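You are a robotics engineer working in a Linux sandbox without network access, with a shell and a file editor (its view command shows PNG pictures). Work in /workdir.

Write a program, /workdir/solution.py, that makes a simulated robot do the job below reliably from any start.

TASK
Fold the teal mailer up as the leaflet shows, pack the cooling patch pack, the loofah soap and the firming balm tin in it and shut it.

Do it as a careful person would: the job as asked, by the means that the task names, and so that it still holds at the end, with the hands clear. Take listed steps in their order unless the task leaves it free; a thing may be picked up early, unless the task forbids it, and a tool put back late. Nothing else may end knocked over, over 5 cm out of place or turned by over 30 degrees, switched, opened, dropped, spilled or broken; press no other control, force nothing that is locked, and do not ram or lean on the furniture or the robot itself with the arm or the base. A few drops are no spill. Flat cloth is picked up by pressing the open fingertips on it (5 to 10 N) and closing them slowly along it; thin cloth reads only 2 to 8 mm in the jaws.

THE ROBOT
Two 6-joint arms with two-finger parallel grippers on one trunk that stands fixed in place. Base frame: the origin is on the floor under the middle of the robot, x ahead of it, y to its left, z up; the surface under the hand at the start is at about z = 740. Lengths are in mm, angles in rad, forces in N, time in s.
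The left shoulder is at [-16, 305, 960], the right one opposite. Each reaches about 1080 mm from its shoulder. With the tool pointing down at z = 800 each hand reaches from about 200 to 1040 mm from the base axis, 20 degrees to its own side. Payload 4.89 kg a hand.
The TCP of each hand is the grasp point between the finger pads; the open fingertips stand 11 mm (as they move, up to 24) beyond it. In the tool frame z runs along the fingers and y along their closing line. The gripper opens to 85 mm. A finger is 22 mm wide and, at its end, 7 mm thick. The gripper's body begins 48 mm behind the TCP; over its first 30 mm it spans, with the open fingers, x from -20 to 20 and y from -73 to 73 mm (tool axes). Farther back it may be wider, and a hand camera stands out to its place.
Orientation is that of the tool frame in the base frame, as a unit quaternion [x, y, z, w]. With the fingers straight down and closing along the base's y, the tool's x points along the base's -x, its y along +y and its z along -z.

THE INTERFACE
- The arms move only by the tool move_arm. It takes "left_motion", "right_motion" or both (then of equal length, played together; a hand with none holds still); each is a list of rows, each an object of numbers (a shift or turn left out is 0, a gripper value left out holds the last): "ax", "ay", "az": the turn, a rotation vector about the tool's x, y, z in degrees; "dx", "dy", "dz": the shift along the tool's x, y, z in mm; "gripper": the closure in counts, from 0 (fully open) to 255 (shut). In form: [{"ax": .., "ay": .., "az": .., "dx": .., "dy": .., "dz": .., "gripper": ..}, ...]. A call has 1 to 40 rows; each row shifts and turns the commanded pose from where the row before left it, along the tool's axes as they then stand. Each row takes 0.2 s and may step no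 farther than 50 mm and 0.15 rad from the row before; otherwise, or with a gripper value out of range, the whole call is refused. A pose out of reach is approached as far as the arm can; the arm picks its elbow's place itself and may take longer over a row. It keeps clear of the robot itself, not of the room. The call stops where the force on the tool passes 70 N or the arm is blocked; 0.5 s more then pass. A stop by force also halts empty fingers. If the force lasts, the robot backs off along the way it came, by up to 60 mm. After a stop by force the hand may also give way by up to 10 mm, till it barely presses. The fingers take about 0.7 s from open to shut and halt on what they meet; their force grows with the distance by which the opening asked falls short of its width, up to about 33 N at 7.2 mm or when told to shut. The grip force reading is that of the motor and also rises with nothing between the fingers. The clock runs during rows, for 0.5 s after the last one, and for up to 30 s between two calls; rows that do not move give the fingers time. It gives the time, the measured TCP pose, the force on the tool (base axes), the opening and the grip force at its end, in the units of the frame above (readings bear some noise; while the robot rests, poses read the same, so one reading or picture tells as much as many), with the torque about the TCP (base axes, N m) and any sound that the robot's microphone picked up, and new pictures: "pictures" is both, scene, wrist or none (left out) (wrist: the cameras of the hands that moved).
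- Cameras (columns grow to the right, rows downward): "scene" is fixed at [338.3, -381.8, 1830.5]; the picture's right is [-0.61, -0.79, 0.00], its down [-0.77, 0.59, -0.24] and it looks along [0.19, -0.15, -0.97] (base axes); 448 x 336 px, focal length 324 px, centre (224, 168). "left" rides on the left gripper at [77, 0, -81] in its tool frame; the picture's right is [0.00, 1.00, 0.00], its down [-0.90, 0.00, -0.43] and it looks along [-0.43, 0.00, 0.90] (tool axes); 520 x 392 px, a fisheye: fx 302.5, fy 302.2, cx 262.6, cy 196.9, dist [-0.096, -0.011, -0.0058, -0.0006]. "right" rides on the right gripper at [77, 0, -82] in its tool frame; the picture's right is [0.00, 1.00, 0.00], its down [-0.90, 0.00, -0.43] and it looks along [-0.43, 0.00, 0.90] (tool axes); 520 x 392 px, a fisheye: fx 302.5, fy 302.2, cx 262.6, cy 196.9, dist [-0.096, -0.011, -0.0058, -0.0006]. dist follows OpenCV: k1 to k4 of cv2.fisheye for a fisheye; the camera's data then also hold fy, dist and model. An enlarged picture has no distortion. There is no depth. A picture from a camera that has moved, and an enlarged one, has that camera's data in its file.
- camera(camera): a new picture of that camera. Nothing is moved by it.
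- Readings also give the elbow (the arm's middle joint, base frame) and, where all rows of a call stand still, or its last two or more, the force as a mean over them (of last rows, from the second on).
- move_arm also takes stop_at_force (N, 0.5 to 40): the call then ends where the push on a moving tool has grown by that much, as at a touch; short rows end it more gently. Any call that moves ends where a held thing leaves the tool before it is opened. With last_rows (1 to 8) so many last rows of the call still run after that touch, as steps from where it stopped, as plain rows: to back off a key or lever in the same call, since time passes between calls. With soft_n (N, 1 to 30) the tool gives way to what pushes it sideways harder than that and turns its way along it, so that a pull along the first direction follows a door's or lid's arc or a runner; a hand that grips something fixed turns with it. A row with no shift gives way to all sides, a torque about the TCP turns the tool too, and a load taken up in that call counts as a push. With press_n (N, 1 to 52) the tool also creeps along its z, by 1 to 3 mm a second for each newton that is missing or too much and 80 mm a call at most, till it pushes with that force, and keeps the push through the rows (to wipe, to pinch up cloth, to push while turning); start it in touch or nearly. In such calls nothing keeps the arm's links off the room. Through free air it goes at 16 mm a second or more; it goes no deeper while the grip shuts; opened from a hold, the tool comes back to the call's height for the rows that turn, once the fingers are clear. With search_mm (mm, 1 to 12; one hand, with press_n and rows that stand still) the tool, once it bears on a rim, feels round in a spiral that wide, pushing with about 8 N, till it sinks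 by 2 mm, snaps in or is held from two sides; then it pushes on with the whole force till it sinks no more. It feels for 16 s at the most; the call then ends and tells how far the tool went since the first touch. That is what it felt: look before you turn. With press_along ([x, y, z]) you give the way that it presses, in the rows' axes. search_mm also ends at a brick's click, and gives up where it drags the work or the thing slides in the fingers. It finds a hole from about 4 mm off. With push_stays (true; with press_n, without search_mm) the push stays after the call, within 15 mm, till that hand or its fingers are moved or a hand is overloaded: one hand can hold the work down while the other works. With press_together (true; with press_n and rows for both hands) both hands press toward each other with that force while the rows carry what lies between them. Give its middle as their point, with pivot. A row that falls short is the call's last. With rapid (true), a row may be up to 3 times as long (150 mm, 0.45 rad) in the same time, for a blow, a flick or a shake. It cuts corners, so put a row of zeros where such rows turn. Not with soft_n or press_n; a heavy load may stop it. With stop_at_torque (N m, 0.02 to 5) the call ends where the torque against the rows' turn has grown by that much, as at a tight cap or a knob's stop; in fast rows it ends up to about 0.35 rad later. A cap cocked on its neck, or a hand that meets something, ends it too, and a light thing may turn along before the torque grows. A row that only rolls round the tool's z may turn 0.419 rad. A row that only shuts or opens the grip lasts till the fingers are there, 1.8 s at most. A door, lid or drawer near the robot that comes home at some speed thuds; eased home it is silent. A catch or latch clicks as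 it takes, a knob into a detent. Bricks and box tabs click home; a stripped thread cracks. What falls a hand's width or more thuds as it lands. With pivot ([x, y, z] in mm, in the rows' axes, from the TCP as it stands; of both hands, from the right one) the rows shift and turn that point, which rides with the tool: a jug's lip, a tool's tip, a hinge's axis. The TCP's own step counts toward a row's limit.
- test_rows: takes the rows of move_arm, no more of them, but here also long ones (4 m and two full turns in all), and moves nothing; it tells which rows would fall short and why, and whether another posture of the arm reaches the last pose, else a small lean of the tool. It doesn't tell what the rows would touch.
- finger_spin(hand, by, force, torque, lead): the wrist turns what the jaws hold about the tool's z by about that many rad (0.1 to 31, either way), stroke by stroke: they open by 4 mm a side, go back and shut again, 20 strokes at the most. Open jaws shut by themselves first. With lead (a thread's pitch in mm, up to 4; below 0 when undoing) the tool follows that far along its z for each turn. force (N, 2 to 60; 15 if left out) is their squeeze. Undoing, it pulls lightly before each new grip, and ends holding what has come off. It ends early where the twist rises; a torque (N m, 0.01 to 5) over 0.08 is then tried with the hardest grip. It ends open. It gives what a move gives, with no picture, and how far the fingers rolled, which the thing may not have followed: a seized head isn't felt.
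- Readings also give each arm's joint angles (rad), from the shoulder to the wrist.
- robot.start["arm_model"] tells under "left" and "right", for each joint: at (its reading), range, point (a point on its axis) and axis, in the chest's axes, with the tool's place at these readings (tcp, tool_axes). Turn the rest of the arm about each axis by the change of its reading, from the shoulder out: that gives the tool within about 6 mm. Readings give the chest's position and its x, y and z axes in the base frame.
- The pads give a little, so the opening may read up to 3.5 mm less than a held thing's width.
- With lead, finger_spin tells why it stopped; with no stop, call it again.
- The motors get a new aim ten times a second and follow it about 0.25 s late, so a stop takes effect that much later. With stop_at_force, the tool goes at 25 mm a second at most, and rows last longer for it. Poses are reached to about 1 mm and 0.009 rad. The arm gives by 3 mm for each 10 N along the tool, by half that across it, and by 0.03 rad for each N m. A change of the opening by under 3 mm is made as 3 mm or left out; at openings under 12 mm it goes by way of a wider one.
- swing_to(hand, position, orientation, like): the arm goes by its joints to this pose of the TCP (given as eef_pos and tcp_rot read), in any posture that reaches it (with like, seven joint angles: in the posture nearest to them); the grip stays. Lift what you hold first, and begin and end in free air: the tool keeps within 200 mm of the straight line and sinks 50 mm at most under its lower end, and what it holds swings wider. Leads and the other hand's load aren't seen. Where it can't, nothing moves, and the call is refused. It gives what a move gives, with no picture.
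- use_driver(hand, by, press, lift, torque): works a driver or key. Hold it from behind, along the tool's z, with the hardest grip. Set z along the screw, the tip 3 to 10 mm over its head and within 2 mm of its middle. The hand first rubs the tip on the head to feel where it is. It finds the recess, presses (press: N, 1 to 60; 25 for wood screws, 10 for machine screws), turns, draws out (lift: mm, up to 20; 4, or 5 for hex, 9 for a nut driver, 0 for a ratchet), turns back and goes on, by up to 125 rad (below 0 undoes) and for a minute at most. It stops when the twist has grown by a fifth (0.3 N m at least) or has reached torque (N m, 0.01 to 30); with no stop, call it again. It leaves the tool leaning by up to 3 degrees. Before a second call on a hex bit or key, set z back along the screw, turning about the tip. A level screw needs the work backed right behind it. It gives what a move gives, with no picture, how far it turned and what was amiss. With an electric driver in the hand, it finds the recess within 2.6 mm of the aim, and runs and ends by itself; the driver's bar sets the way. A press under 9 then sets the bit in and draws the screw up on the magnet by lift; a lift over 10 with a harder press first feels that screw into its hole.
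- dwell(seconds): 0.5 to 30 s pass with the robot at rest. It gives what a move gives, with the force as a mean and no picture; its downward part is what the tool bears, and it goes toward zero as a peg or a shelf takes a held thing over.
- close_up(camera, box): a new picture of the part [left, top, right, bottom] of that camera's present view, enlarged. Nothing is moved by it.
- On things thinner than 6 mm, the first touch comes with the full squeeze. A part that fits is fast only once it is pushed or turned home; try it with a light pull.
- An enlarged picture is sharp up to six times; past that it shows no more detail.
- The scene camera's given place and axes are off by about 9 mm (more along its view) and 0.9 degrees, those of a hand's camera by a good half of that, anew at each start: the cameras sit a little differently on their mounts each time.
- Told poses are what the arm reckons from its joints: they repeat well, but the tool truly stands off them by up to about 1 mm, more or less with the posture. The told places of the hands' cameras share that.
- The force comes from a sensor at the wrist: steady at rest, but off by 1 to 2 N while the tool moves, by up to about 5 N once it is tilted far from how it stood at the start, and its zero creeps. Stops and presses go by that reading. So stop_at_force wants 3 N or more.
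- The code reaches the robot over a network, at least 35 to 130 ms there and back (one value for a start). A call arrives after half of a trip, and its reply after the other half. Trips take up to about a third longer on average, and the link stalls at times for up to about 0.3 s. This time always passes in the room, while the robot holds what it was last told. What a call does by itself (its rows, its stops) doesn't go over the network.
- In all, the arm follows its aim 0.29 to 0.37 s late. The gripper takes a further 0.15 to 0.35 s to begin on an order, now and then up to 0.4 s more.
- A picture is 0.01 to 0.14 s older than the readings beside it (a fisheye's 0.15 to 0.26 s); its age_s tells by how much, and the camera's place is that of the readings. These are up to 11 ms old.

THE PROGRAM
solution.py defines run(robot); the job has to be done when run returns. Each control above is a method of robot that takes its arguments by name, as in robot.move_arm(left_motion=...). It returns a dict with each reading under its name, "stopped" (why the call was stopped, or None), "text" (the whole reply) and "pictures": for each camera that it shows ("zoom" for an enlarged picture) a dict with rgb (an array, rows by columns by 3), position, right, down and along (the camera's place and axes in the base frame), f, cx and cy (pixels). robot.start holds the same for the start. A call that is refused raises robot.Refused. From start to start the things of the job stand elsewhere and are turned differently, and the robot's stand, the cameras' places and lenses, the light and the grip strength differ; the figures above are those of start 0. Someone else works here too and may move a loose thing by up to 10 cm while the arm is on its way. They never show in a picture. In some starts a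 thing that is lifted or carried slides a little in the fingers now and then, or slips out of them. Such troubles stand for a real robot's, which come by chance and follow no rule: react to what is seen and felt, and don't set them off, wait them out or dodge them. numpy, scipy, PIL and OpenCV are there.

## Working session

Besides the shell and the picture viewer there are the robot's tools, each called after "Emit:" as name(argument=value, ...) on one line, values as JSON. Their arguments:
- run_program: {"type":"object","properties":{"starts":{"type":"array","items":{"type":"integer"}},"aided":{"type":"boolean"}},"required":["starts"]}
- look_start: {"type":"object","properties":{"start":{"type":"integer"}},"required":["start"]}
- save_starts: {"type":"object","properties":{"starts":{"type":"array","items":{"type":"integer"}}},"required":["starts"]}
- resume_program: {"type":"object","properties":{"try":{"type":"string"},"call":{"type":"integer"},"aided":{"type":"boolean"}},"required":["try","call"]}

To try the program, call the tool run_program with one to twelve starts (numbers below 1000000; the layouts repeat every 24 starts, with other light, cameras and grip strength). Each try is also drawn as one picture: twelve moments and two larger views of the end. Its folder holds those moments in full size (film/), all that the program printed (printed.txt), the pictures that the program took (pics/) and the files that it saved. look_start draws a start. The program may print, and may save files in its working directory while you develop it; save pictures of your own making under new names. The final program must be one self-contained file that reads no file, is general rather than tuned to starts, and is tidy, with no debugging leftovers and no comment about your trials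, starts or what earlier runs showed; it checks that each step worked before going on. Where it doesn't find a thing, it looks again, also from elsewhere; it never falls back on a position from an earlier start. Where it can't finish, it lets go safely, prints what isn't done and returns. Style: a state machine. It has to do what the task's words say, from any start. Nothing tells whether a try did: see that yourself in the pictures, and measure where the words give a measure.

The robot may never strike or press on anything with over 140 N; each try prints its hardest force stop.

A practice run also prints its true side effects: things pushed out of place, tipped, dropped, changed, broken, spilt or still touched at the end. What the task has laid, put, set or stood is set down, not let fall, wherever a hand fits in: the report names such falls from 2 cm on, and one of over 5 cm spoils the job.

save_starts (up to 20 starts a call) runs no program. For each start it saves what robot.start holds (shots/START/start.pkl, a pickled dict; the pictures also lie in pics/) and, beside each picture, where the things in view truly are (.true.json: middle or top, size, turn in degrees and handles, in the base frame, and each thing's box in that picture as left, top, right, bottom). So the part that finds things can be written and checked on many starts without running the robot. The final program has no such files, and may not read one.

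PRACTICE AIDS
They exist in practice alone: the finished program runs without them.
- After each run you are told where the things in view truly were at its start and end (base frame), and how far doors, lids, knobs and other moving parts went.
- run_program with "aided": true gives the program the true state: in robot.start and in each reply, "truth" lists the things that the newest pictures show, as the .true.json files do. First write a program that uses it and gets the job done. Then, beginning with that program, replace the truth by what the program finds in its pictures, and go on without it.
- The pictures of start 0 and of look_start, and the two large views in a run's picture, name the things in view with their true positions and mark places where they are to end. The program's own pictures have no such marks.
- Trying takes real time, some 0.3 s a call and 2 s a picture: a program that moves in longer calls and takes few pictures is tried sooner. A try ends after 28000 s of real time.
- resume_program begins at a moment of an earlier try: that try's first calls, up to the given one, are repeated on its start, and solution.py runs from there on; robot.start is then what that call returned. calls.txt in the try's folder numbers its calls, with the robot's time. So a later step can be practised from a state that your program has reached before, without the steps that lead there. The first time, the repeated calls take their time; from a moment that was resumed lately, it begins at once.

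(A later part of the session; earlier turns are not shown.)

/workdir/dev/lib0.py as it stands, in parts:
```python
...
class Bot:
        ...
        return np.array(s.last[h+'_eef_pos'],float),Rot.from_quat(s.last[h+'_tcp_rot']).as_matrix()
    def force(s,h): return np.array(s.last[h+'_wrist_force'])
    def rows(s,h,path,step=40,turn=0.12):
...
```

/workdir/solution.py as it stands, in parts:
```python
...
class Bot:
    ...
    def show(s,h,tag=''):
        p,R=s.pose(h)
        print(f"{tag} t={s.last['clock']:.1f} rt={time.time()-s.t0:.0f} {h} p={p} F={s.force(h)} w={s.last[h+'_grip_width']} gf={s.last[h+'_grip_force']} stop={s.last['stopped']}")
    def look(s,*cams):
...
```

```bash
mkdir -p /workdir/dev/old && cd /workdir/dev && mv e*.py lib0.py old/ && cat > a_motion.py <<'E'
import cv2
import numpy as np
from scipy.spatial.transform import Rotation

# ---------------------------------------------------------------- geometry
UP = np.array([0.0, 0.0, 1.0])
TOOL_DOWN = np.diag([-1.0, 1.0, -1.0])
TIP = 24.0                     # shut fingertips beyond the TCP
TIP_HALF = (11.0, 7.5)         # half sizes of the shut fingertips along the tool's x and y
SHUT, OPEN = 255, 0


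def sin(degrees):
    return np.sin(np.radians(degrees))


def cos(degrees):
    return np.cos(np.radians(degrees))


def wrap(degrees, period=360.0):
    return (degrees + period / 2) % period - period / 2


def turn(axis, degrees):
    return Rotation.from_rotvec(np.radians(degrees) * np.asarray(axis, float)).as_matrix()


def attitude(lean=(0.0, 0.0), spin=0.0):
    """Tool pointing down, spun about the vertical, its back end then leaned along `lean` (degrees)."""
    return turn((-lean[1], lean[0], 0.0), 1.0) @ turn(UP, spin) @ TOOL_DOWN


def lean_and_spin(rot):
    """The inverse of attitude, as one vector."""
    back = -rot[:, 2]
    flat = np.hypot(back[0], back[1])
    lean = back[:2] * np.degrees(np.arctan2(flat, back[2])) / max(flat, 1e-9)
    rest = turn((-lean[1], lean[0], 0.0), -1.0) @ rot @ TOOL_DOWN
    return np.array([lean[0], lean[1], np.degrees(np.arctan2(rest[1, 0], rest[0, 0]))])


def span(start, end, step):
    """Values after `start` up to `end`, at most `step` apart."""
    return np.linspace(start, end, max(1, int(np.ceil(abs(end - start) / step))) + 1)[1:]


class Frame:
    """A level frame: its origin in the base frame and the heading of its x axis."""

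    def __init__(self, origin, yaw):
        self.origin = np.array(origin, float)
        self.yaw = float(yaw)
        self.rot = turn(UP, yaw)

    def point(self, *p):
        return self.origin + np.asarray(p if len(p) == 3 else p[0], float) @ self.rot.T

    def local(self, p):
        return (np.asarray(p, float) - self.origin) @ self.rot

    def pose(self, p, tool):
        return self.point(p), self.rot @ tool


def tool(lean_x=0.0, lean_y=0.0, spin=0.0):
    """An attitude in the mailer's frame. At spin 0 the jaws close along x and the camera is in front."""
    return attitude((lean_x, lean_y), spin + 90.0)


def against(point, normal, rot):
    """Where the shut fingertips' middle is when they touch a face at about `point`."""
    normal = np.asarray(normal, float)
    return np.asarray(point, float) + normal * (np.abs(normal @ rot[:, :2]) @ TIP_HALF)


# ---------------------------------------------------------------- arms
class Hand:
    """One arm. It keeps the commanded pose of the shut fingertips, from which all rows are reckoned."""

    def __init__(self, arms, name, side):
        self.arms, self.name, self.side = arms, name, side
        self.axis = np.array([60.0, -420.0 * side, 960.0])
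        self.sync()

    def read(self, what):
        return self.arms.last[f"{self.name}_{what}"]

    def measured(self):
        rot = Rotation.from_quat(self.read("tcp_rot")).as_matrix()
        return np.array(self.read("eef_pos")) + TIP * rot[:, 2], rot

    def force(self):
        return np.array(self.read("wrist_force"))

    def sync(self):
        self.tip, self.rot = self.measured()

    def stretch(self, tip, rot):
        """Distance from shoulder to wrist that a pose takes; the straight arm has 817."""
        wrist = tip - (242.0 + TIP) * rot[:, 2] - self.axis
        out = np.sqrt(max(wrist[0] ** 2 + wrist[1] ** 2 - 133.0 ** 2, 1.0))
        heading = np.arctan2(wrist[1], wrist[0]) - np.arctan2(-133.0, out)
        tilt = np.arctan2(rot[0, 2] * np.cos(heading) + rot[1, 2] * np.sin(heading), -rot[2, 2])
        return np.hypot(out - 100.0 * np.cos(tilt), wrist[2] - 100.0 * np.sin(tilt))

    def poses(self, path, step, angle):
        """The path's waypoints (tip, attitude or None) cut into poses one row apart."""
        tip, rot, out = self.tip, self.rot, []
        for goal, goal_rot in path:
            goal_rot = rot if goal_rot is None else goal_rot
            a, b = lean_and_spin(rot), lean_and_spin(goal_rot)
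            count = max(1, int(np.ceil(max(np.linalg.norm(goal - tip) / step, np.linalg.norm(b - a) / angle))))
            for t in np.arange(1, count + 1) / count:
                between = a + t * (b - a)
                out.append((tip + t * (goal - tip), attitude(between[:2], between[2])))
            tip, rot = out[-1]
        return out

    def rows(self, poses, grip):
        rows = []
        for tip, rot in poses:
            shift = (tip - TIP * rot[:, 2] - self.tip + TIP * self.rot[:, 2]) @ self.rot
            twist = Rotation.from_matrix(self.rot.T @ rot).as_rotvec(degrees=True)
            rows.append(dict(zip(("dx", "dy", "dz", "ax", "ay", "az"), map(float, (*shift, *twist)))))
            self.tip, self.rot = tip, rot
        if grip is not None:
            rows[0]["gripper"] = int(grip)
        return rows

    def move(self, path, grip=None, **options):
        return self.arms.move({self: path}, {self: grip}, **options)

    def shift(self, by, **options):
        return self.move([(self.tip + by, None)], **options)

    def set_grip(self, grip, rows=5):
        return self.move([(self.tip, None)] * rows, grip=grip)

    def touch(self, by, force=4.0, step=2.0):
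        """Moves by at most `by`; tells whether the tool met something on the way."""
        stopped = self.shift(by, step=step, stop_at_force=force)
        self.sync()
        return bool(stopped)

    def press(self, force):
        """Creeps down till it pushes with `force`, and keeps the push."""
        self.move([(self.tip, None)] * 5, press_n=force, push_stays=True,
                  press_along=[float(v) for v in -UP @ self.rot])
        tip = self.measured()[0]
        self.tip = np.array([self.tip[0], self.tip[1], tip[2] - 0.3 * self.force()[2]])


class Arms:
    def __init__(self, robot):
        self.robot = robot
        self.last = dict(robot.start)
        self.left, self.right = Hand(self, "left", -1), Hand(self, "right", 1)
        self.both = (self.left, self.right)

    def on(self, side):
        return self.right if side > 0 else self.left

    def note(self, reply):
        self.last.update(reply)
        return reply

    def move(self, paths, grips=None, step=40.0, angle=7.0, **options):
        """Plays one path for each hand together. Returns why it was stopped, or None."""
        poses = {hand: hand.poses(path, step, angle) for hand, path in paths.items()}
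        count = max(map(len, poses.values()))
        for first in range(0, count, 40):
            motions = {}
            for hand, own in poses.items():
                own = (own + own[-1:] * (count - len(own)))[first:first + 40]
                motions[hand.name + "_motion"] = hand.rows(own, (grips or {}).get(hand))
            stopped = self.note(self.robot.move_arm(**motions, **options))["stopped"]
            if stopped:
                for hand in paths:
                    hand.sync()
                return stopped
        return None

    def wait(self, seconds):
        self.note(self.robot.dwell(seconds=seconds))
E
cat > z_dev.py <<'E'

# ---------------------------------------------------------------- dev helpers
import time
np.set_printoptions(precision=1,suppress=True,linewidth=200)
class Dev:
    def __init__(s,arms):
        s.a=arms; s.T={}; s.t0=time.time()
        old=arms.note
        def note(r):
            s.take(r)
            if r.get('stopped'): print('   STOP',r['stopped'])
            t=r.get('text','')
            for l in t.split('\n'):
                if any(k in l.lower() for k in('sound','click','thud','short','crack','heard')): print('   TXT',l[:200])
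            return old(r)
        arms.note=note; s.take(arms.robot.start)
    def take(s,r):
        for t in r.get('truth') or []: s.T[t['name'].replace('teal mailer ','')]=t
    def look(s,*cams):
        for c in cams or ('scene',): s.a.note(s.a.robot.camera(camera=c))
    def zoom(s,F,half=55,at=(0,30,30)):
        cam=s.a.note(s.a.robot.camera(camera='scene'))['pictures']['scene']
        d=F.point(*at)-cam['position']; c=np.array([d@cam['right'],d@cam['down']])/(d@cam['along'])*cam['f']+[cam['cx'],cam['cy']]
        s.a.note(s.a.robot.close_up(camera='scene',box=[int(max(0,c[0]-half*4/3)),int(max(0,c[1]-half)),int(min(447,c[0]+half*4/3)),int(min(335,c[1]+half))]))
    def frame(s):
        m=s.T['teal mailer']; return Frame([m['centre'][0],m['centre'][1],740.0],m['yaw'])
    def angles(s,tag=''):
        sh=lambda k:''.join(w[0] for w in k.split()).upper()
        m=s.T['teal mailer']
        print(f"{tag} t={s.a.last['clock']:.0f}",' '.join(f"{sh(k)}={v['now']:.0f}" for k,v in sorted(s.T.items()) if 'now' in v and abs(v['now'])>0.5),m['centre'],m['yaw'],m['tilt'])
    def hand(s,h,F,tag=''):
        print(f"  {tag} {h.name} tip={F.local(h.measured()[0])} cmd={F.local(h.tip)} F={h.force()@F.rot} w={h.read('grip_width')} st={h.stretch(h.tip,h.rot):.0f}")
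E
cat > /tmp/t.py <<'E'
import sys,pickle; sys.path.insert(0,'/workdir/dev')
from a_motion import *
class R: pass
for s in (0,9):
    r=R(); r.start=pickle.load(open(f'/workdir/shots/{s}/start.pkl','rb')); a=Arms(r)
    for h in a.both:
        q=h.read('joint angles'); print(h.stretch(h.tip,h.rot), np.sqrt(425**2+392**2+2*425*392*np.cos(q[3])), r.start['arm_model'][h.name]['point'][5], r.start['arm_model'][h.name]['point'][6],h.tip)
print(lean_and_spin(attitude((20,-30),70)))
E
python3 /tmp/t.py
```

```text
673.1529230410252 673.1724215686414 [472.7, -15.6, 333.2] [555.9, -71.0, 233.2] [ 556.   -70.6 1027.3]
377.0257628823141 377.17794312079604 [346.1, -462.0, 276.5] [427.1, -520.7, 176.5] [ 427.54799995 -520.5         970.500048  ]
574.3964766445362 574.0701135034013 [554.8, 417.0, 320.3] [651.2, 443.5, 220.3] [ 651.4  443.6 1014.4]
629.3631196245359 629.4189452080926 [541.4, -123.4, 307.4] [636.7, -92.6, 207.5] [ 636.64799995  -92.5        1001.500048  ]
[ 20. -30.  70.]
```

```bash
cd /workdir/dev && cat > x1.py <<'E'
CARD=3.0
def counts(width): return int(np.clip(round(228*(1-width/85.0)),0,255))
def carry(arms,D,hand,t,goal):
    c=np.array(t['centre']); spin=wrap(t['yaw'],180); R=attitude(spin=spin)
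    p=np.array([c[0],c[1],740.0])
    hand.move([(p+UP*90,R),(p+UP*1,R)],grip=counts(75))
    print('open',hand.read('grip_width'),counts(75))
    for w in (60,50,t['size'][1]-3):
        hand.set_grip(counts(w)); print(counts(w),hand.read('grip_width'),hand.read('grip_force'),hand.force())
    g=np.array([*goal,740.])
    hand.move([(p+UP*15,R),(g+UP*15,R),(g+UP*2,R)],step=25); print(hand.read('grip_width'),hand.force())
    hand.set_grip(counts(75)); hand.shift(UP*100); hand.sync()
def drag(arms,D,F,G):
    mid=np.array([0,15.,0]); dyaw=wrap(G.yaw-F.yaw)
    arm=turn(UP,-dyaw/2)@np.array([0,-100.,0])
    grips={h:F.local(F.point(mid)+h.side*arm) for h in arms.both}
    rots={h:attitude((0,-15*h.side),-dyaw/2) for h in arms.both}
    rots={h:turn(UP,-dyaw/2)@attitude((0,-15*h.side),0) for h in arms.both}
    arms.move({h:[(F.point(grips[h])+UP*60,rots[h]),(F.point(grips[h])+UP*14,None)] for h in arms.both},{h:SHUT for h in arms.both})
    for h in arms.both:
        h.touch(-UP*20,6); D.hand(h,F,'touch')
    arms.move({h:[(h.tip-UP*2,None)] for h in arms.both})
    z={h:h.tip[2]-740 for h in arms.both}
    for h in arms.both: D.hand(h,F,'pressed')
    paths={h:[] for h in arms.both}
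    for t in span(0,1,0.1):
        c=F.point(mid)*(1-t)+G.point(mid)*t; K=Frame(c,F.yaw+t*dyaw)
        for h in arms.both: paths[h].append((K.point(grips[h]-mid)+UP*z[h],turn(UP,t*dyaw)@rots[h]))
    arms.move(paths,step=12)
    for h in arms.both: D.hand(h,G,'dragged')
    arms.move({h:[(h.tip+UP*20,None),(h.tip+UP*120+np.array([0,-100*h.side,0]),None)] for h in arms.both})
    for h in arms.both: h.sync()
def run(robot):
    arms=Arms(robot); D=Dev(arms); F=D.frame(); L,Rr=arms.both
    carry(arms,D,L,D.T['loofah soap'],(300,400))
    carry(arms,D,L,D.T['cooling patch pack'],(420,520))
    drag(arms,D,F,Frame([579,181,740],-75))
    D.look(); D.angles('drag')
E
cd .. && cat > mk.sh <<'E'
#!/bin/bash
cd /workdir/dev && cat a_motion.py z_dev.py "$@" > ../solution.py && python3 -m py_compile ../solution.py
E
chmod +x mk.sh && ./mk.sh x1.py
```

```text
(no output)
```

Emit:
run_program(starts=[9], aided=true)

```text
start 9: the program ran to its end; ended at 48 s after 21 calls; force stops 0; side effects: none; picture: runs/016_start9/film.png
truly, at the start (base frame, mm): teal mailer middle [734.0, 91.0, 741.0], turned -19.0 degrees; cooling patch pack middle [563.0, 356.0, 749.0], turned 53.0 degrees; teal mailer inside top [735.0, 94.0, 743.0], turned -19.0 degrees; loofah soap middle [419.0, 309.0, 750.0], turned -97.0 degrees; firming balm tin middle [1046.0, -174.0, 749.0], turned 58.0 degrees; wiring chart middle [768.0, 598.0, 873.0], turned 135.0 degrees; teal mailer front wall middle [705.0, 9.0, 741.0], turned to 0.0 degrees (shut 90.0, open 0.0); teal mailer left front ear middle [597.0, 48.0, 741.0], turned to -0.0 degrees (shut 90.0, open 0.0); teal mailer left lid wing middle [693.0, 289.0, 741.0], turned to 0.0 degrees (shut 90.0, open 0.0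); teal mailer right front ear middle [814.0, -28.0, 741.0], turned to -0.0 degrees (shut 90.0, open 0.0); teal mailer tuck flap middle [818.0, 331.0, 741.0], turned to -0.0 degrees (shut 90.0, open 0.0); teal mailer left outer wall middle [617.0, 132.0, 741.0], turned to -0.0 degrees (shut 90.0, open 0.0); teal mailer left wall top middle [585.0, 143.0, 741.0], turned to 0.0 degrees (shut 90.0, open 0.0); teal mailer left back ear middle [654.0, 210.0, 741.0], turned to 0.0 degrees (shut 90.0, open 0.0); teal mailer lid middle [791.0, 253.0, 741.0], turned to -0.0 degrees (shut 90.0, open 0.0); teal mailer right outer wall middle [851.0, 50.0, 741.0], turned to -0.0 degrees (shut 90.0, open 0.0)
truly, at the end (base frame, mm): teal mailer middle [643.0, 129.0, 742.0], turned -46.0 degrees; cooling patch pack middle [557.0, 366.0, 749.0], turned 55.0 degrees; teal mailer inside top [646.0, 132.0, 743.0], turned -46.0 degrees; loofah soap middle [327.0, 352.0, 750.0], turned -93.0 degrees; firming balm tin middle [1046.0, -174.0, 749.0], turned 58.0 degrees; teal mailer left lid wing middle [695.0, 324.0, 742.0], turned to 0.1 degrees (shut 90.0, open 0.0); teal mailer front wall middle [581.0, 68.0, 742.0], turned to 0.0 degrees (shut 90.0, open 0.0); teal mailer left back ear middle [625.0, 271.0, 742.0], turned to -0.0 degrees (shut 90.0, open 0.0); teal mailer right front ear middle [662.0, -13.0, 742.0], turned to 0.0 degrees (shut 90.0, open 0.0); teal mailer left front ear middle [502.0, 152.0, 742.0], turned to 0.0 degrees (shut 90.0, open 0.0); teal mailer left inner wall middle [510.0, 266.0, 742.0], turned to 0.0 degrees (shut 90.0, open 0.0); teal mailer left wall top middle [533.0, 242.0, 742.0], turned to 0.0 degrees (shut 90.0, open 0.0); teal mailer lid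 middle [767.0, 249.0, 742.0], turned to 0.0 degrees (shut 90.0, open 0.0); teal mailer left outer wall middle [557.0, 218.0, 742.0], turned to 0.0 degrees (shut 90.0, open 0.0); teal mailer right outer wall middle [730.0, 40.0, 742.0], turned to -0.0 degrees (shut 90.0, open 0.0); teal mailer tuck flap middle [826.0, 306.0, 742.0], turned to -0.0 degrees (shut 90.0, open 0.0)
truly, parts that move: teal mailer front wall turns from 90 (shut) to 0 (open) degrees: 0 at the start, 0 to 0 on the way, 0 at the end; teal mailer left front ear turns from 90 (shut) to 0 (open) degrees: -0 at the start, -0 to -0 on the way, 0 at the end; teal mailer left lid wing turns from 90 (shut) to 0 (open) degrees: 0 at the start, 0 to 0.1 on the way, 0.1 at the end; teal mailer right front ear turns from 90 (shut) to 0 (open) degrees: -0 at the start, -0 to -0 on the way, 0 at the end; teal mailer tuck flap turns from 90 (shut) to 0 (open) degrees: -0 at the start, -0 to -0 on the way, -0 at the end; teal mailer left outer wall turns from 90 (shut) to 0 (open) degrees: -0 at the start, -0 to -0 on the way, 0 at the end; teal mailer left wall top turns from 90 (shut) to 0 (open) degrees: 0 at the start, 0 to 0 on the way, 0 at the end; teal mailer left back ear turns from 90 (shut) to 0 (open) degrees: 0 at the start, 0 to 0 on the way, -0 at the end
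open 76.3 27
67 63.2 0.1 [0.  0.1 0.1]
94 53.1 0.2 [ 0.3 -0.1  0.4]
118 45.2 0.1 [ 0.  -0.2  0.1]
   TXT left hand out of reach, approached as far as the arm can: row 6 (row 6: the arm would meet the robot's body; short by 11.0 mm and 0.0 rad)
45.2 [0.2 0.3 0.1]
open 76.3 27
67 63.2 0.1 [0.2 0.3 0.2]
94 53.1 0.1 [0.4 0.4 0.2]
113 47.3 0.1 [0.5 0.6 0.4]
47.3 [0.4 0.2 0.4]
   STOP stopped in row 7 (left hand): the force on the tool changed by as much as was asked; the commanded pose now lies on the row's line, as far along as the tool got
  touch left tip=[-75.2  81.9   3.7] cmd=[-75.2  81.9   3.7] F=[0.  0.  2.4] w=0.0 st=509
   STOP stopped in row 9 (right hand): the force on the tool changed by as much as was asked; the commanded pose now lies on the row's line, as far along as the tool got
  touch right tip=[ 73.2 -53.1   3.8] cmd=[ 73.2 -53.1   3.8] F=[0.  0.2 1.1] w=0.0 st=737
  pressed left tip=[-75.4  81.9   3.5] cmd=[-75.2  81.9   1.7] F=[0.  0.2 4.2] w=0.0 st=509
  pressed right tip=[ 73.2 -53.1   3.7] cmd=[ 73.2 -53.1   1.8] F=[-0.8 -0.1  3.6] w=0.0 st=737
  dragged left tip=[-73.6  83.6   3.5] cmd=[-73.1  83.2   1.7] F=[-0.4  0.5  3.9] w=0.0 st=508
  dragged right tip=[ 73.4 -53.1   3.5] cmd=[ 73.1 -53.2   1.8] F=[2.5 1.7 4.9] w=0.0 st=533
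drag t=47  [643.0, 129.0, 742.0] -46.0 0
```

```bash
cd /workdir/dev && sed -i 's/228\*(1-width\/85.0)/255*(1-width\/85.3)/; s/for w in (60,50,t\[.size.\]\[1\]-3)/for w in (t["size"][1]+2,t["size"][1]-2)/; s/h.tip-UP\*2,None/h.tip-UP*7,None/; s/(300,400))/(340,480))/; s/(420,520))/(440,560))/' x1.py && cd .. && ./mk.sh x1.py
```

```text
(no output)
```

Emit:
run_program(starts=[9], aided=true)

```text
start 9: the program ran to its end; ended at 45 s after 19 calls; force stops 0; side effects: none; picture: runs/017_start9/film.png
truly, at the start (base frame, mm): teal mailer middle [734.0, 91.0, 741.0], turned -19.0 degrees; cooling patch pack middle [563.0, 356.0, 749.0], turned 53.0 degrees; teal mailer inside top [735.0, 94.0, 743.0], turned -19.0 degrees; loofah soap middle [419.0, 309.0, 750.0], turned -97.0 degrees; firming balm tin middle [1046.0, -174.0, 749.0], turned 58.0 degrees; wiring chart middle [768.0, 598.0, 873.0], turned 135.0 degrees; teal mailer front wall middle [705.0, 9.0, 741.0], turned to 0.0 degrees (shut 90.0, open 0.0); teal mailer left front ear middle [597.0, 48.0, 741.0], turned to -0.0 degrees (shut 90.0, open 0.0); teal mailer left lid wing middle [693.0, 289.0, 741.0], turned to 0.0 degrees (shut 90.0, open 0.0); teal mailer right front ear middle [814.0, -28.0, 741.0], turned to -0.0 degrees (shut 90.0, open 0.0); teal mailer tuck flap middle [818.0, 331.0, 741.0], turned to -0.0 degrees (shut 90.0, open 0.0); teal mailer left outer wall middle [617.0, 132.0, 741.0], turned to -0.0 degrees (shut 90.0, open 0.0); teal mailer left wall top middle [585.0, 143.0, 741.0], turned to 0.0 degrees (shut 90.0, open 0.0); teal mailer left back ear middle [654.0, 210.0, 741.0], turned to 0.0 degrees (shut 90.0, open 0.0); teal mailer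 lid middle [791.0, 253.0, 741.0], turned to -0.0 degrees (shut 90.0, open 0.0); teal mailer right outer wall middle [851.0, 50.0, 741.0], turned to -0.0 degrees (shut 90.0, open 0.0)
truly, at the end (base frame, mm): teal mailer middle [636.0, 134.0, 742.0], turned -47.0 degrees; cooling patch pack middle [440.0, 559.0, 749.0], turned 53.0 degrees; teal mailer inside top [639.0, 137.0, 743.0], turned -47.0 degrees; loofah soap middle [340.0, 479.0, 750.0], turned -97.0 degrees; firming balm tin middle [1046.0, -174.0, 749.0], turned 58.0 degrees; teal mailer left lid wing middle [693.0, 328.0, 742.0], turned to 0.1 degrees (shut 90.0, open 0.0); teal mailer front wall middle [572.0, 75.0, 742.0], turned to 0.0 degrees (shut 90.0, open 0.0); teal mailer left back ear middle [622.0, 276.0, 742.0], turned to -0.0 degrees (shut 90.0, open 0.0); teal mailer right front ear middle [651.0, -9.0, 742.0], turned to 0.2 degrees (shut 90.0, open 0.0); teal mailer left inner wall middle [507.0, 275.0, 742.0], turned to -0.0 degrees (shut 90.0, open 0.0); teal mailer left wall top middle [530.0, 250.0, 742.0], turned to -0.0 degrees (shut 90.0, open 0.0); teal mailer lid middle [763.0, 250.0, 742.0], turned to 0.0 degrees (shut 90.0, open 0.0); teal mailer left front ear middle [495.0, 161.0, 742.0], turned to 0.0 degrees (shut 90.0, open 0.0); teal mailer left outer wall middle [552.0, 225.0, 742.0], turned to 0.0 degrees (shut 90.0, open 0.0); teal mailer right outer wall middle [720.0, 43.0, 742.0], turned to 0.0 degrees (shut 90.0, open 0.0); teal mailer tuck flap middle [824.0, 306.0, 742.0], turned to 0.0 degrees (shut 90.0, open 0.0)
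truly, parts that move: teal mailer front wall turns from 90 (shut) to 0 (open) degrees: 0 at the start, 0 to 0 on the way, 0 at the end; teal mailer left front ear turns from 90 (shut) to 0 (open) degrees: -0 at the start, -0 to -0 on the way, 0 at the end; teal mailer left lid wing turns from 90 (shut) to 0 (open) degrees: 0 at the start, 0 to 0.1 on the way, 0.1 at the end; teal mailer right front ear turns from 90 (shut) to 0 (open) degrees: -0 at the start, -0 to 0.2 on the way, 0.2 at the end; teal mailer tuck flap turns from 90 (shut) to 0 (open) degrees: -0 at the start, -0 to -0 on the way, 0 at the end; teal mailer left outer wall turns from 90 (shut) to 0 (open) degrees: -0 at the start, -0 to -0 on the way, 0 at the end; teal mailer left wall top turns from 90 (shut) to 0 (open) degrees: 0 at the start, 0 to 0 on the way, -0 at the end; teal mailer left back ear turns from 90 (shut) to 0 (open) degrees: 0 at the start, 0 to 0 on the way, -0 at the end
open 75.1 31
117 46.4 0.1 [ 0.  -0.2  0.1]
129 44.1 16.4 [-0.5  0.1  2.8]
44.1 [ 0.   0.7 -0.4]
open 75.1 31
112 48.4 0.1 [ 0.2 -0.1  0.3]
123 45.5 3.8 [0.2 0.1 0.2]
45.5 [-0.1  0.6 -0.1]
   STOP stopped in row 8 (left hand): the force on the tool changed by as much as was asked; the commanded pose now lies on the row's line, as far along as the tool got
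  touch left tip=[-72.5  84.8   4. ] cmd=[-72.5  84.8   4. ] F=[1.  0.7 2.3] w=0.0 st=511
   STOP stopped in row 9 (right hand): the force on the tool changed by as much as was asked; the commanded pose now lies on the row's line, as far along as the tool got
  touch right tip=[ 72.9 -53.5   3.8] cmd=[ 72.9 -53.5   3.8] F=[-0.1  0.7  1.3] w=0.0 st=736
  pressed left tip=[-72.6  84.8   3. ] cmd=[-72.5  84.8  -3. ] F=[-2.1 -0.2 13.5] w=0.0 st=510
  pressed right tip=[ 72.8 -53.7   3.1] cmd=[ 72.9 -53.5  -3.2] F=[-2.6 -1.6 11.9] w=0.0 st=736
  dragged left tip=[-73.5  84.1   3.2] cmd=[-73.1  83.2  -3. ] F=[-2.3  0.2 13.8] w=0.0 st=508
  dragged right tip=[ 74.5 -50.5   3.4] cmd=[ 73.1 -53.2  -3.2] F=[ 5.2  5.2 12.7] w=0.0 st=533
drag t=45  [636.0, 134.0, 742.0] -47.0 0
```

```bash
cd /workdir
cd dev && cat > x2.py <<'E'
def run(robot):
    arms=Arms(robot); D=Dev(arms); D.look(); F=D.frame(); G=Frame([579,181,740],-75)
    arms.move({h:[F.pose((150*h.side,132,60),tool(0,0,90*h.side)),F.pose((150*h.side,132,8),tool(0,0,90*h.side))] for h in arms.both})
    z={}
    for h in arms.both:
        h.touch(-UP*15,4); D.hand(h,F,'table'); z[h]=h.tip[2]-740+0.3
    arms.move({h:[(F.point(135*h.side,128,z[h]),None),(F.point(122*h.side,124,z[h]),None)] for h in arms.both},step=5)
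    arms.move({h:[(F.point(105*h.side,122,z[h]),None)] for h in arms.both},step=1,stop_at_force=3)
    for h in arms.both: D.hand(h,F,'seated')
    g={h:F.local(h.tip)+[0.7*h.side,0,0] for h in arms.both}
    paths={h:[] for h in arms.both}
    for t in span(0,1,0.1):
        K=Frame(F.origin*(1-t)+G.origin*t,F.yaw+t*wrap(G.yaw-F.yaw))
        for h in arms.both: paths[h].append(K.pose(g[h],tool(0,0,90*h.side)))
    arms.move(paths,step=12)
    for h in arms.both: D.hand(h,G,'moved')
    arms.move({h:[(G.point(140*h.side,128,z[h]),None),(G.point(150*h.side,128,80),None),G.pose((220*h.side,0,120),tool(20*h.side))] for h in arms.both})
    D.zoom(G,90); D.angles('caged')
E
cd .. && ./mk.sh x2.py; tail -3 runs/017_start9/calls.txt
```

```text
17 43.0 s move_arm
18 44.7 s move_arm
19 44.8 s camera
```

Emit:
resume_program(try="runs/017_start9", call=19, aided=true)

```text
start 9: the program ran to its end; ended at 67 s after 10 calls; force stops 0; side effects: none; picture: runs/018_start9/film.png
truly, at the start (base frame, mm): teal mailer middle [734.0, 91.0, 741.0], turned -19.0 degrees; cooling patch pack middle [563.0, 356.0, 749.0], turned 53.0 degrees; teal mailer inside top [735.0, 94.0, 743.0], turned -19.0 degrees; loofah soap middle [419.0, 309.0, 750.0], turned -97.0 degrees; firming balm tin middle [1046.0, -174.0, 749.0], turned 58.0 degrees; wiring chart middle [768.0, 598.0, 873.0], turned 135.0 degrees; teal mailer front wall middle [705.0, 9.0, 741.0], turned to 0.0 degrees (shut 90.0, open 0.0); teal mailer left front ear middle [597.0, 48.0, 741.0], turned to -0.0 degrees (shut 90.0, open 0.0); teal mailer left lid wing middle [693.0, 289.0, 741.0], turned to 0.0 degrees (shut 90.0, open 0.0); teal mailer right front ear middle [814.0, -28.0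, 741.0], turned to -0.0 degrees (shut 90.0, open 0.0); teal mailer tuck flap middle [818.0, 331.0, 741.0], turned to -0.0 degrees (shut 90.0, open 0.0); teal mailer left outer wall middle [617.0, 132.0, 741.0], turned to -0.0 degrees (shut 90.0, open 0.0); teal mailer left wall top middle [585.0, 143.0, 741.0], turned to 0.0 degrees (shut 90.0, open 0.0); teal mailer left back ear middle [654.0, 210.0, 741.0], turned to 0.0 degrees (shut 90.0, open 0.0); teal mailer lid middle [791.0, 253.0, 741.0], turned to -0.0 degrees (shut 90.0, open 0.0); teal mailer right outer wall middle [851.0, 50.0, 741.0], turned to -0.0 degrees (shut 90.0, open 0.0)
truly, at the end (base frame, mm): teal mailer middle [640.0, 137.0, 742.0], turned -50.0 degrees; cooling patch pack middle [440.0, 559.0, 749.0], turned 53.0 degrees; teal mailer inside top [643.0, 139.0, 743.0], turned -50.0 degrees; loofah soap middle [340.0, 479.0, 750.0], turned -97.0 degrees; firming balm tin middle [1046.0, -174.0, 749.0], turned 58.0 degrees; teal mailer right front ear middle [648.0, -6.0, 742.0], turned to 0.2 degrees (shut 90.0, open 0.0); teal mailer right outer wall middle [719.0, 41.0, 742.0], turned to 0.0 degrees (shut 90.0, open 0.0); teal mailer right wall top middle [741.0, 15.0, 742.0], turned to -0.0 degrees (shut 90.0, open 0.0); teal mailer left inner wall middle [518.0, 284.0, 742.0], turned to -0.0 degrees (shut 90.0, open 0.0); teal mailer right inner wall middle [762.0, -10.0, 742.0], turned to -0.0 degrees (shut 90.0, open 0.0); teal mailer front wall middle [574.0, 82.0, 742.0], turned to 0.0 degrees (shut 90.0, open 0.0); teal mailer left wall top middle [540.0, 258.0, 742.0], turned to -0.0 degrees (shut 90.0, open 0.0); teal mailer left back ear middle [633.0, 280.0, 742.0], turned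 to 0.0 degrees (shut 90.0, open 0.0); teal mailer left outer wall middle [561.0, 232.0, 742.0], turned to 0.0 degrees (shut 90.0, open 0.0); teal mailer left lid wing middle [707.0, 328.0, 742.0], turned to 0.1 degrees (shut 90.0, open 0.0); teal mailer right back ear middle [780.0, 103.0, 742.0], turned to 0.1 degrees (shut 90.0, open 0.0)
truly, parts that move: teal mailer front wall turns from 90 (shut) to 0 (open) degrees: 0 at the start, 0 to 0 on the way, 0 at the end; teal mailer left front ear turns from 90 (shut) to 0 (open) degrees: -0 at the start, -0 to -0 on the way, 0 at the end; teal mailer left lid wing turns from 90 (shut) to 0 (open) degrees: 0 at the start, 0 to 0.1 on the way, 0.1 at the end; teal mailer right front ear turns from 90 (shut) to 0 (open) degrees: -0 at the start, -0 to 0.2 on the way, 0.2 at the end; teal mailer tuck flap turns from 90 (shut) to 0 (open) degrees: -0 at the start, -0 to -0 on the way, 0 at the end; teal mailer left outer wall turns from 90 (shut) to 0 (open) degrees: -0 at the start, -0 to -0 on the way, 0 at the end; teal mailer left wall top turns from 90 (shut) to 0 (open) degrees: 0 at the start, 0 to 0 on the way, -0 at the end; teal mailer left back ear turns from 90 (shut) to 0 (open) degrees: 0 at the start, 0 to 0 on the way, 0 at the end
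   TXT right hand out of reach, approached as far as the arm can: row 23 (row 23: joint 3 at its end (1 is at the shoulder); short by 5.0 mm and 0.035 rad)
   STOP stopped in row 6 (left hand): the force on the tool changed by as much as was asked; the commanded pose now lies on the row's line, as far along as the tool got
  table left tip=[-150.2  131.6   -0.1] cmd=[-150.2  131.6   -0.1] F=[0.2 0.2 0.8] w=0.0 st=463
  table right tip=[144.7 114.9  48.4] cmd=[144.7 114.9  48.4] F=[-0.1 -0.2  0.1] w=0.0 st=815
   TXT right hand out of reach, approached as far as the arm can: row 2 (row 2: joint 3 at its end (1 is at the shoulder); short by 4.0 mm and 0.0 rad)
   STOP stopped in row 18 (left hand): the force on the tool changed by as much as was asked; the commanded pose now lies on the row's line, as far along as the tool got
  seated left tip=[-128.1  129.     0. ] cmd=[-128.1  129.     0. ] F=[-0.6  0.3  1.1] w=0.0 st=479
  seated right tip=[126.7 116.4  47.7] cmd=[126.7 116.4  47.7] F=[ 0.1  0.1 -0.2] w=0.0 st=813
  moved left tip=[-129.1  128.2    0. ] cmd=[-128.8  129.     0. ] F=[ 0.4 -0.4  0.2] w=0.0 st=503
  moved right tip=[127.3 115.3  47.8] cmd=[127.4 116.4  47.7] F=[-0.1  0.1 -0.2] w=0.0 st=732
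caged t=67  [640.0, 137.0, 742.0] -50.0 0
```

```bash
cd /workdir/dev && cat > b_card.py <<'E'


# ---------------------------------------------------------------- the mailer
# Its frame: origin on the table under the middle of the base, y toward the lid, x to the right.
CARD = 3.0                     # thickness
HINGE_Z = CARD / 2
HALF_DEPTH, WALL = 56.5, 61.0  # from the middle to the front and back creases; height of the walls
SIDE_X, TOP, INNER = 93.2, 6.7, 59.0
EAR_X, WING_X = 90.0, 82.0
LID, FLAP = 110.0, 56.0
HALF_OUTLINE = [
    (0, -107.5), (7, -110.4), (10, -117.5), (91, -117.5), (91, -116), (118, -114), (142.3, -100), (142.3, -58.3),
    (155, -58.3), (155, -55.5), (220, -51.7), (220, 51.7), (155, 55.5), (155, 58.3), (142.3, 58.3), (142.3, 100),
    (118, 114), (91, 116), (91, 118), (83, 120), (96, 124.5), (107.7, 133.5), (122.7, 150), (134.2, 166.8),
    (134.2, 203.5), (83, 221), (83, 227.8), (77.5, 227.8), (77.5, 262), (75.5, 272), (71, 278), (64, 282.3),
    (55, 283.5)]
OUTLINE = np.array(HALF_OUTLINE + [(-x, y) for x, y in HALF_OUTLINE[:0:-1]], float)
E
cat > c_slide.py <<'E'


# ---------------------------------------------------------------- sliding the blank
FRICTION_MIDDLE, FRICTION_RADIUS = 55j, 140.0
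# Hollow corners of the outline: where a fingertip sits, the way it comes in, the ways it can push (degrees).
NOOKS = [(152 - 69j, 135, (100, 120, 140, 160, 175)), (152 + 69j, 225, (185, 200, 220, 240, 260)),
         (122 + 127j, 190, (160, 180, 200, 220, 240)), (88 + 232j, 215, (185, 200, 220, 240))]
NOOKS += [(-seat.conjugate(), 180 - entry, tuple(180 - way for way in ways)) for seat, entry, ways in NOOKS]
STROKE_STEP, STROKE_STEPS = 10.0, 36


def heading(degrees):
    return np.exp(1j * np.radians(degrees))


def flat(p):
    return complex(p[0], p[1])


def solid(c, z):
    return np.array([c.real, c.imag, z])


class Slider:
    """Plans fingertip pushes on the flat blank. Places in the table's plane are complex numbers."""

    def __init__(self, arms, table, obstacles):
        self.arms, self.table, self.obstacles = arms, table, [flat(p) for p in obstacles]
        self.strokes = [(seat, entry, way) for seat, entry, ways in NOOKS for way in ways]
        self.seats = np.array([[seat] for seat, _, _ in self.strokes])
        ways = heading(np.array([[way] for _, _, way in self.strokes]))
        lever = self.seats - FRICTION_MIDDLE
        spin = (lever.conjugate() * ways).imag / FRICTION_RADIUS ** 2 + 1e-9
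        pivot = FRICTION_MIDDLE + 1j * ways / spin
        lengths = STROKE_STEP * np.arange(STROKE_STEPS + 1)
        self.turns = np.exp(1j * np.sign(spin) * lengths / np.abs(self.seats - pivot))
        self.shifts = pivot * (1 - self.turns)
        self.hull = cv2.convexHull(OUTLINE.astype(np.float32))[:, 0] @ np.array([1, 1j])

    def in_table(self, c):
        return (c - flat(self.table.origin)) * heading(-self.table.yaw)

    def trouble(self, place, facing):
        """How far the blank in these poses is into the back of the table, toward an edge or into a thing."""
        deepest = self.in_table(place[..., None] + facing[..., None] * self.hull).imag.max(-1)
        middle = self.in_table(place + facing * FRICTION_MIDDLE)
        out = [deepest - FREE_DEPTH, 90 - middle.imag, 150 - middle.real]
        return np.array(out + [55 - gap_to_outline((p - place) / facing) for p in self.obstacles]).clip(0)

    def successors(self, place, facing):
        places, facings = place + facing * self.shifts, facing * self.turns
        trouble = self.trouble(places, facings)
        fine = (trouble <= trouble[:, :, :1] + 2).all(0)
        finger = places + facings * self.seats
        depth = self.in_table(finger).imag
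        fine &= (depth > 15) & (depth < FREE_DEPTH - 20)
        for p in self.obstacles:
            fine &= np.abs(finger - p) > 85
        reach = [np.abs(finger - flat(hand.axis)) for hand in self.arms.both]
        by_hand = np.logical_and.accumulate([fine & (r > 340) & (r < 930) for r in reach], axis=2)
        by_hand[:, :, 0] = False
        return places, facings, by_hand.any(0)

    @staticmethod
    def miss(place, facing, goal):
        return np.hypot(np.abs(place - flat(goal.origin)), 3.5 * np.angle(facing / heading(goal.yaw), deg=True))

    def plan(self, now, goal, near):
        """The first push of the shortest series that brings the blank near the goal: (stroke, steps) or None."""
        beam = [(flat(now.origin), heading(now.yaw), None)]
        best = (self.miss(*beam[0][:2], goal) - 3, None)
        for depth in range(5):
            found = []
            for place, facing, first in beam:
                places, facings, fine = self.successors(place, facing)
                miss = self.miss(places, facings, goal)
                found += [(miss[k, n], places[k, n], facings[k, n], first or (k, n)) for k, n in np.argwhere(fine)]
            found.sort(key=lambda node: node[0])
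            if found and found[0][0] + 8 * depth < best[0]:
                best = (found[0][0] + 8 * depth, found[0][3])
            if not found or found[0][0] < near:
                break
            cells = {}
            for _, place, facing, first in found:
                cells.setdefault((round(place.real / 35), round(place.imag / 35), round(np.angle(facing) / 0.2)),
                                 (place, facing, first))
                if len(cells) == 80:
                    break
            beam = list(cells.values())
        return best[1]

    def finger_path(self, now, stroke, steps):
        """Where the fingertip comes down, and its way from the nook on."""
        seat, entry, _ = self.strokes[stroke]
        place, facing = flat(now.origin), heading(now.yaw)
        way = place + facing * (self.shifts[stroke, :steps + 1] + self.turns[stroke, :steps + 1] * seat)
        return place + facing * (seat - 22 * heading(entry)), way


def gap_to_outline(places, cell=4.0, size=320):
    """Distance from places in the mailer's frame to the flat blank."""
    if not hasattr(gap_to_outline, "grid"):
        clear = np.ones((size, size), np.uint8)
        cv2.fillPoly(clear, [np.round(OUTLINE / cell + size / 2).astype(np.int32)], 0)
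        gap_to_outline.grid = cv2.distanceTransform(clear, cv2.DIST_L2, 5) * cell
    column, row = (np.clip(np.round(v / cell + size / 2), 0, size - 1).astype(int) for v in (places.real, places.imag))
    return gap_to_outline.grid[row, column]


FREE_DEPTH = 430.0
E
cat > x3.py <<'E'
def push(arms,D,S,F,plan):
    down,way=S.finger_path(F,*plan)
    hand=min(arms.both,key=lambda h:max(np.abs(way-flat(h.axis)).max(),abs(down-flat(h.axis)))+1000*(np.abs(way-flat(h.axis)).min()<340))
    other=arms.on(-hand.side)
    far=max(np.abs(way-flat(hand.axis)).max(),abs(down-flat(hand.axis)))
    to=flat(hand.axis)-way[len(way)//2]; to/=abs(to); lean=to*np.clip((far-880)/3,0,25)
    R=attitude((lean.real,lean.imag),0)
    park=np.array([450,-430*other.side,950.])
    arms.move({hand:[(solid(down,820),R),(solid(down,752),R)],other:[(park,attitude())]})
    hand.touch(-UP*20,4); z=hand.tip[2]+0.3
    hand.move([(solid(c,z),None) for c in way],step=12)
    back=(way[-2]-way[-1])*0.5
    hand.move([(solid(way[-1]+back,z),None),(solid(way[-1]+back,830),None)]); hand.sync()
    print(' ',hand.name,S.strokes[plan[0]],plan[1],z)
def run(robot):
    arms=Arms(robot); D=Dev(arms); D.look(); G=Frame([579,181,740],-75)
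    S=Slider(arms,Frame([180,404,740],-45),[(440,560),(340,480)])
    for i in range(6):
        F=D.frame(); m=S.miss(flat(F.origin),heading(F.yaw),G); D.angles('miss %.0f'%m)
        if m<18: break
        t=time.process_time(); plan=S.plan(F,G,12); 
        if plan is None: break
        k,n=plan; print('  plan %.1fs'%(time.process_time()-t),np.round(flat(F.origin)+heading(F.yaw)*S.shifts[k,n]),round(F.yaw+np.angle(S.turns[k,n],deg=True)))
        push(arms,D,S,F,plan); D.look()
    arms.move({h:[G.pose((220*h.side,0,120),tool(20*h.side))] for h in arms.both})
    D.zoom(G,90); D.angles('end')
E
cd .. && sed -i 's/a_motion.py z_dev.py/a_motion.py b_card.py c_slide.py z_dev.py/' mk.sh && ./mk.sh x3.py; tail -2 runs/018_start9/calls.txt
```

```text
28 67.2 s camera
29 67.3 s close_up
```

Emit:
resume_program(try="runs/017_start9", call=19, aided=true)

```text
start 9: the program ran to its end; ended at 88 s after 24 calls; force stops 0; side effects: none; picture: runs/019_start9/film.png
truly, at the start (base frame, mm): teal mailer middle [734.0, 91.0, 741.0], turned -19.0 degrees; cooling patch pack middle [563.0, 356.0, 749.0], turned 53.0 degrees; teal mailer inside top [735.0, 94.0, 743.0], turned -19.0 degrees; loofah soap middle [419.0, 309.0, 750.0], turned -97.0 degrees; firming balm tin middle [1046.0, -174.0, 749.0], turned 58.0 degrees; wiring chart middle [768.0, 598.0, 873.0], turned 135.0 degrees; teal mailer front wall middle [705.0, 9.0, 741.0], turned to 0.0 degrees (shut 90.0, open 0.0); teal mailer left front ear middle [597.0, 48.0, 741.0], turned to -0.0 degrees (shut 90.0, open 0.0); teal mailer left lid wing middle [693.0, 289.0, 741.0], turned to 0.0 degrees (shut 90.0, open 0.0); teal mailer right front ear middle [814.0, -28.0, 741.0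], turned to -0.0 degrees (shut 90.0, open 0.0); teal mailer tuck flap middle [818.0, 331.0, 741.0], turned to -0.0 degrees (shut 90.0, open 0.0); teal mailer left outer wall middle [617.0, 132.0, 741.0], turned to -0.0 degrees (shut 90.0, open 0.0); teal mailer left wall top middle [585.0, 143.0, 741.0], turned to 0.0 degrees (shut 90.0, open 0.0); teal mailer left back ear middle [654.0, 210.0, 741.0], turned to 0.0 degrees (shut 90.0, open 0.0); teal mailer lid middle [791.0, 253.0, 741.0], turned to -0.0 degrees (shut 90.0, open 0.0); teal mailer right outer wall middle [851.0, 50.0, 741.0], turned to -0.0 degrees (shut 90.0, open 0.0)
truly, at the end (base frame, mm): teal mailer middle [572.0, 179.0, 742.0], turned -72.0 degrees; cooling patch pack middle [440.0, 559.0, 749.0], turned 53.0 degrees; teal mailer inside top [575.0, 180.0, 743.0], turned -72.0 degrees; loofah soap middle [340.0, 479.0, 750.0], turned -97.0 degrees; firming balm tin middle [1046.0, -174.0, 749.0], turned 58.0 degrees; teal mailer right inner wall middle [632.0, -2.0, 742.0], turned to 0.0 degrees (shut 90.0, open 0.0); teal mailer left inner wall middle [511.0, 361.0, 742.0], turned to 0.0 degrees (shut 90.0, open 0.0); teal mailer right wall top middle [621.0, 29.0, 742.0], turned to 0.0 degrees (shut 90.0, open 0.0); teal mailer left wall top middle [522.0, 329.0, 742.0], turned to 0.1 degrees (shut 90.0, open 0.0); teal mailer right outer wall middle [610.0, 61.0, 742.0], turned to 0.0 degrees (shut 90.0, open 0.0); teal mailer left outer wall middle [533.0, 297.0, 742.0], turned to 0.0 degrees (shut 90.0, open 0.0); teal mailer left back ear middle [617.0, 315.0, 742.0], turned to 0.0 degrees (shut 90.0, open 0.0); teal mailer right front ear middle [526.0, 43.0, 742.0], turned to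 0.2 degrees (shut 90.0, open 0.0); teal mailer right back ear middle [689.0, 97.0, 742.0], turned to -0.0 degrees (shut 90.0, open 0.0); teal mailer left front ear middle [454.0, 261.0, 742.0], turned to 0.0 degrees (shut 90.0, open 0.0); teal mailer left lid wing middle [703.0, 333.0, 742.0], turned to 0.0 degrees (shut 90.0, open 0.0)
truly, parts that move: teal mailer front wall turns from 90 (shut) to 0 (open) degrees: 0 at the start, 0 to 0 on the way, 0 at the end; teal mailer left front ear turns from 90 (shut) to 0 (open) degrees: -0 at the start, -0 to -0 on the way, 0 at the end; teal mailer left lid wing turns from 90 (shut) to 0 (open) degrees: 0 at the start, 0 to 0.1 on the way, 0 at the end; teal mailer right front ear turns from 90 (shut) to 0 (open) degrees: -0 at the start, -0 to 0.2 on the way, 0.2 at the end; teal mailer tuck flap turns from 90 (shut) to 0 (open) degrees: -0 at the start, -0 to -0 on the way, 0 at the end; teal mailer left outer wall turns from 90 (shut) to 0 (open) degrees: -0 at the start, -0 to -0 on the way, 0 at the end; teal mailer left wall top turns from 90 (shut) to 0 (open) degrees: 0 at the start, 0 to 0.2 on the way, 0.1 at the end; teal mailer left back ear turns from 90 (shut) to 0 (open) degrees: 0 at the start, 0 to 0 on the way, 0 at the end
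miss 123 t=45  [636.0, 134.0, 742.0] -47.0 0
  plan 0.1s (499+168j) -56
   STOP stopped in row 8 (left hand): the force on the tool changed by as much as was asked; the commanded pose now lies on the row's line, as far along as the tool got
  left ((122+127j), 190, 220) 14 740.300431996112
miss 121 t=56  [505.0, 141.0, 742.0] -50.0 0
  plan 0.1s (551+110j) -75
   STOP stopped in row 8 (left hand): the force on the tool changed by as much as was asked; the commanded pose now lies on the row's line, as far along as the tool got
  left ((-122+127j), -10, 20) 13 740.2000959998079
miss 76 t=66  [562.0, 112.0, 742.0] -67.0 0
  plan 0.1s (601+112j) -76
   STOP stopped in row 8 (left hand): the force on the tool changed by as much as was asked; the commanded pose now lies on the row's line, as far along as the tool got
  left ((-152-69j), 45, 60) 6 740.2000959998079
miss 69 t=75  [597.0, 117.0, 742.0] -70.0 0
  plan 0.1s (567+180j) -70
   STOP stopped in row 9 (right hand): the force on the tool changed by as much as was asked; the commanded pose now lies on the row's line, as far along as the tool got
  right ((152+69j), 225, 185) 7 740.200047999952
miss 13 t=86  [572.0, 179.0, 742.0] -72.0 0
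end t=87  [572.0, 179.0, 742.0] -72.0 0
```

```bash
cd /workdir/dev && cat > x4.py <<'E'
def hold(D,hand,F,x,y,rot,force=40):
    p=against((x,y,CARD),UP,rot)
    hand.move([F.pose(p+UP*70,rot),F.pose(p+UP*6,rot)]); hand.sync()
    hand.press(force); D.hand(hand,F,'hold')
def let_go(hand,F):
    hand.move([(hand.tip+UP*25,None)],step=12); hand.sync(); hand.shift(UP*70); hand.sync()
def bite(D,hand,F,edge,inward,rot,preload):
    inward=np.array(inward,float)
    p=against(np.array(edge,float)-inward*8,-inward,rot)
    hand.move([F.pose(p+UP*70,rot),F.pose(p+UP*6,rot)])
    hand.touch(-UP*12,4); hand.shift(UP*0.4)
    hand.touch(F.rot@inward*16,3,step=1.5); D.hand(hand,F,'edge')
    hand.move([(hand.tip,None)]*4,press_n=preload,press_along=[float(v) for v in F.rot@inward@hand.rot]); D.hand(hand,F,'bit')
def front(arms,D,F):
    H,W=arms.left,arms.right
    hold(D,H,F,-15,25,tool(-20,5),45)
    R=tool(); x=32
    bite(D,W,F,(x,-HALF_DEPTH-WALL,0),(0,1,0),R,15)
    p=F.local(W.tip)
    W.move([F.pose(p+WALL*np.array([0,1-cos(a),sin(a)]),R) for a in span(0,50,6)],step=8,pictures='wrist'); D.hand(W,F,'50'); D.angles()
    def at(a,r=45):
        n=np.array([0,-sin(a),-cos(a)]); return against(np.array([x,-HALF_DEPTH-r*cos(a),HINGE_Z+r*sin(a)])+n*HINGE_Z,n,R)
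    W.move([F.pose(at(90)+[0,-3,0],R)],step=8); W.sync(); D.hand(W,F,'90')
    R=tool(12,0)
    def at(a,r=45):
        n=np.array([0,-sin(a),-cos(a)]); return against(np.array([x+8,-HALF_DEPTH-r*cos(a),HINGE_Z+r*sin(a)])+n*HINGE_Z,n,R)
    W.move([F.pose(at(a),R) for a in span(90,134,9)],step=8,pictures='wrist'); D.hand(W,F,'134'); D.angles()
    arms.wait(7)
    W.move([F.pose(at(a),R) for a in span(134,95,13)]+[F.pose((x+8,-100,50),R),F.pose((x+30,-110,110),R)],step=12,pictures='wrist'); W.sync(); D.angles('rest')
    let_go(H,F)
def back(arms,D,F):
    H,W=arms.right,arms.left; s=H.side
    W.move([F.pose((-60*s,200,130),tool())])
    hold(D,H,F,128*s,-12,tool(35*s,0,90*s),40)
    R=tool(); x=30*s; L=227.0
    bite(D,W,F,(x,HALF_DEPTH+L,0),(0,-1,0),R,7)
    p=F.local(W.tip)
    for a0,a1 in((0,12),(12,30),(30,55)):
        W.move([F.pose(p+(L-2.5*min(a/30,1))*np.array([0,cos(a),sin(a)])-[0,L,0],R) for a in span(a0,a1,2.5)],step=12,pictures='wrist'); D.hand(W,F,a1); D.angles()
    def at(a,r=200):
        n=np.array([0,sin(a),-cos(a)]); return against(np.array([x,HALF_DEPTH+r*cos(a),HINGE_Z+r*sin(a)])+n*HINGE_Z,n,R)
    W.move([F.pose(at(70,205),R),F.pose(at(80),R),F.pose(at(90),R)],step=15,pictures='wrist'); W.sync(); D.hand(W,F,'90'); D.angles()
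    for a0,a1 in((90,125),(125,140),(140,146)):
        W.move([F.pose(at(a),R) for a in span(a0,a1,4)],step=15,pictures='both'); D.hand(W,F,a1); D.angles()
    arms.wait(7)
    W.move([F.pose(at(a),R) for a in span(146,90,7)]+[F.pose((x,130,205),R),F.pose((-200*s,130,260),R)],step=25); W.sync()
    let_go(H,F)
    D.zoom(F,70); D.angles('rest')
def run(robot):
    arms=Arms(robot); D=Dev(arms); F=Frame([572,179,740],-72)
    front(arms,D,F)
    back(arms,D,F)
E
cd .. && ./mk.sh x4.py; tail -1 runs/019_start9/calls.txt
```

```text
43 87.6 s close_up
```

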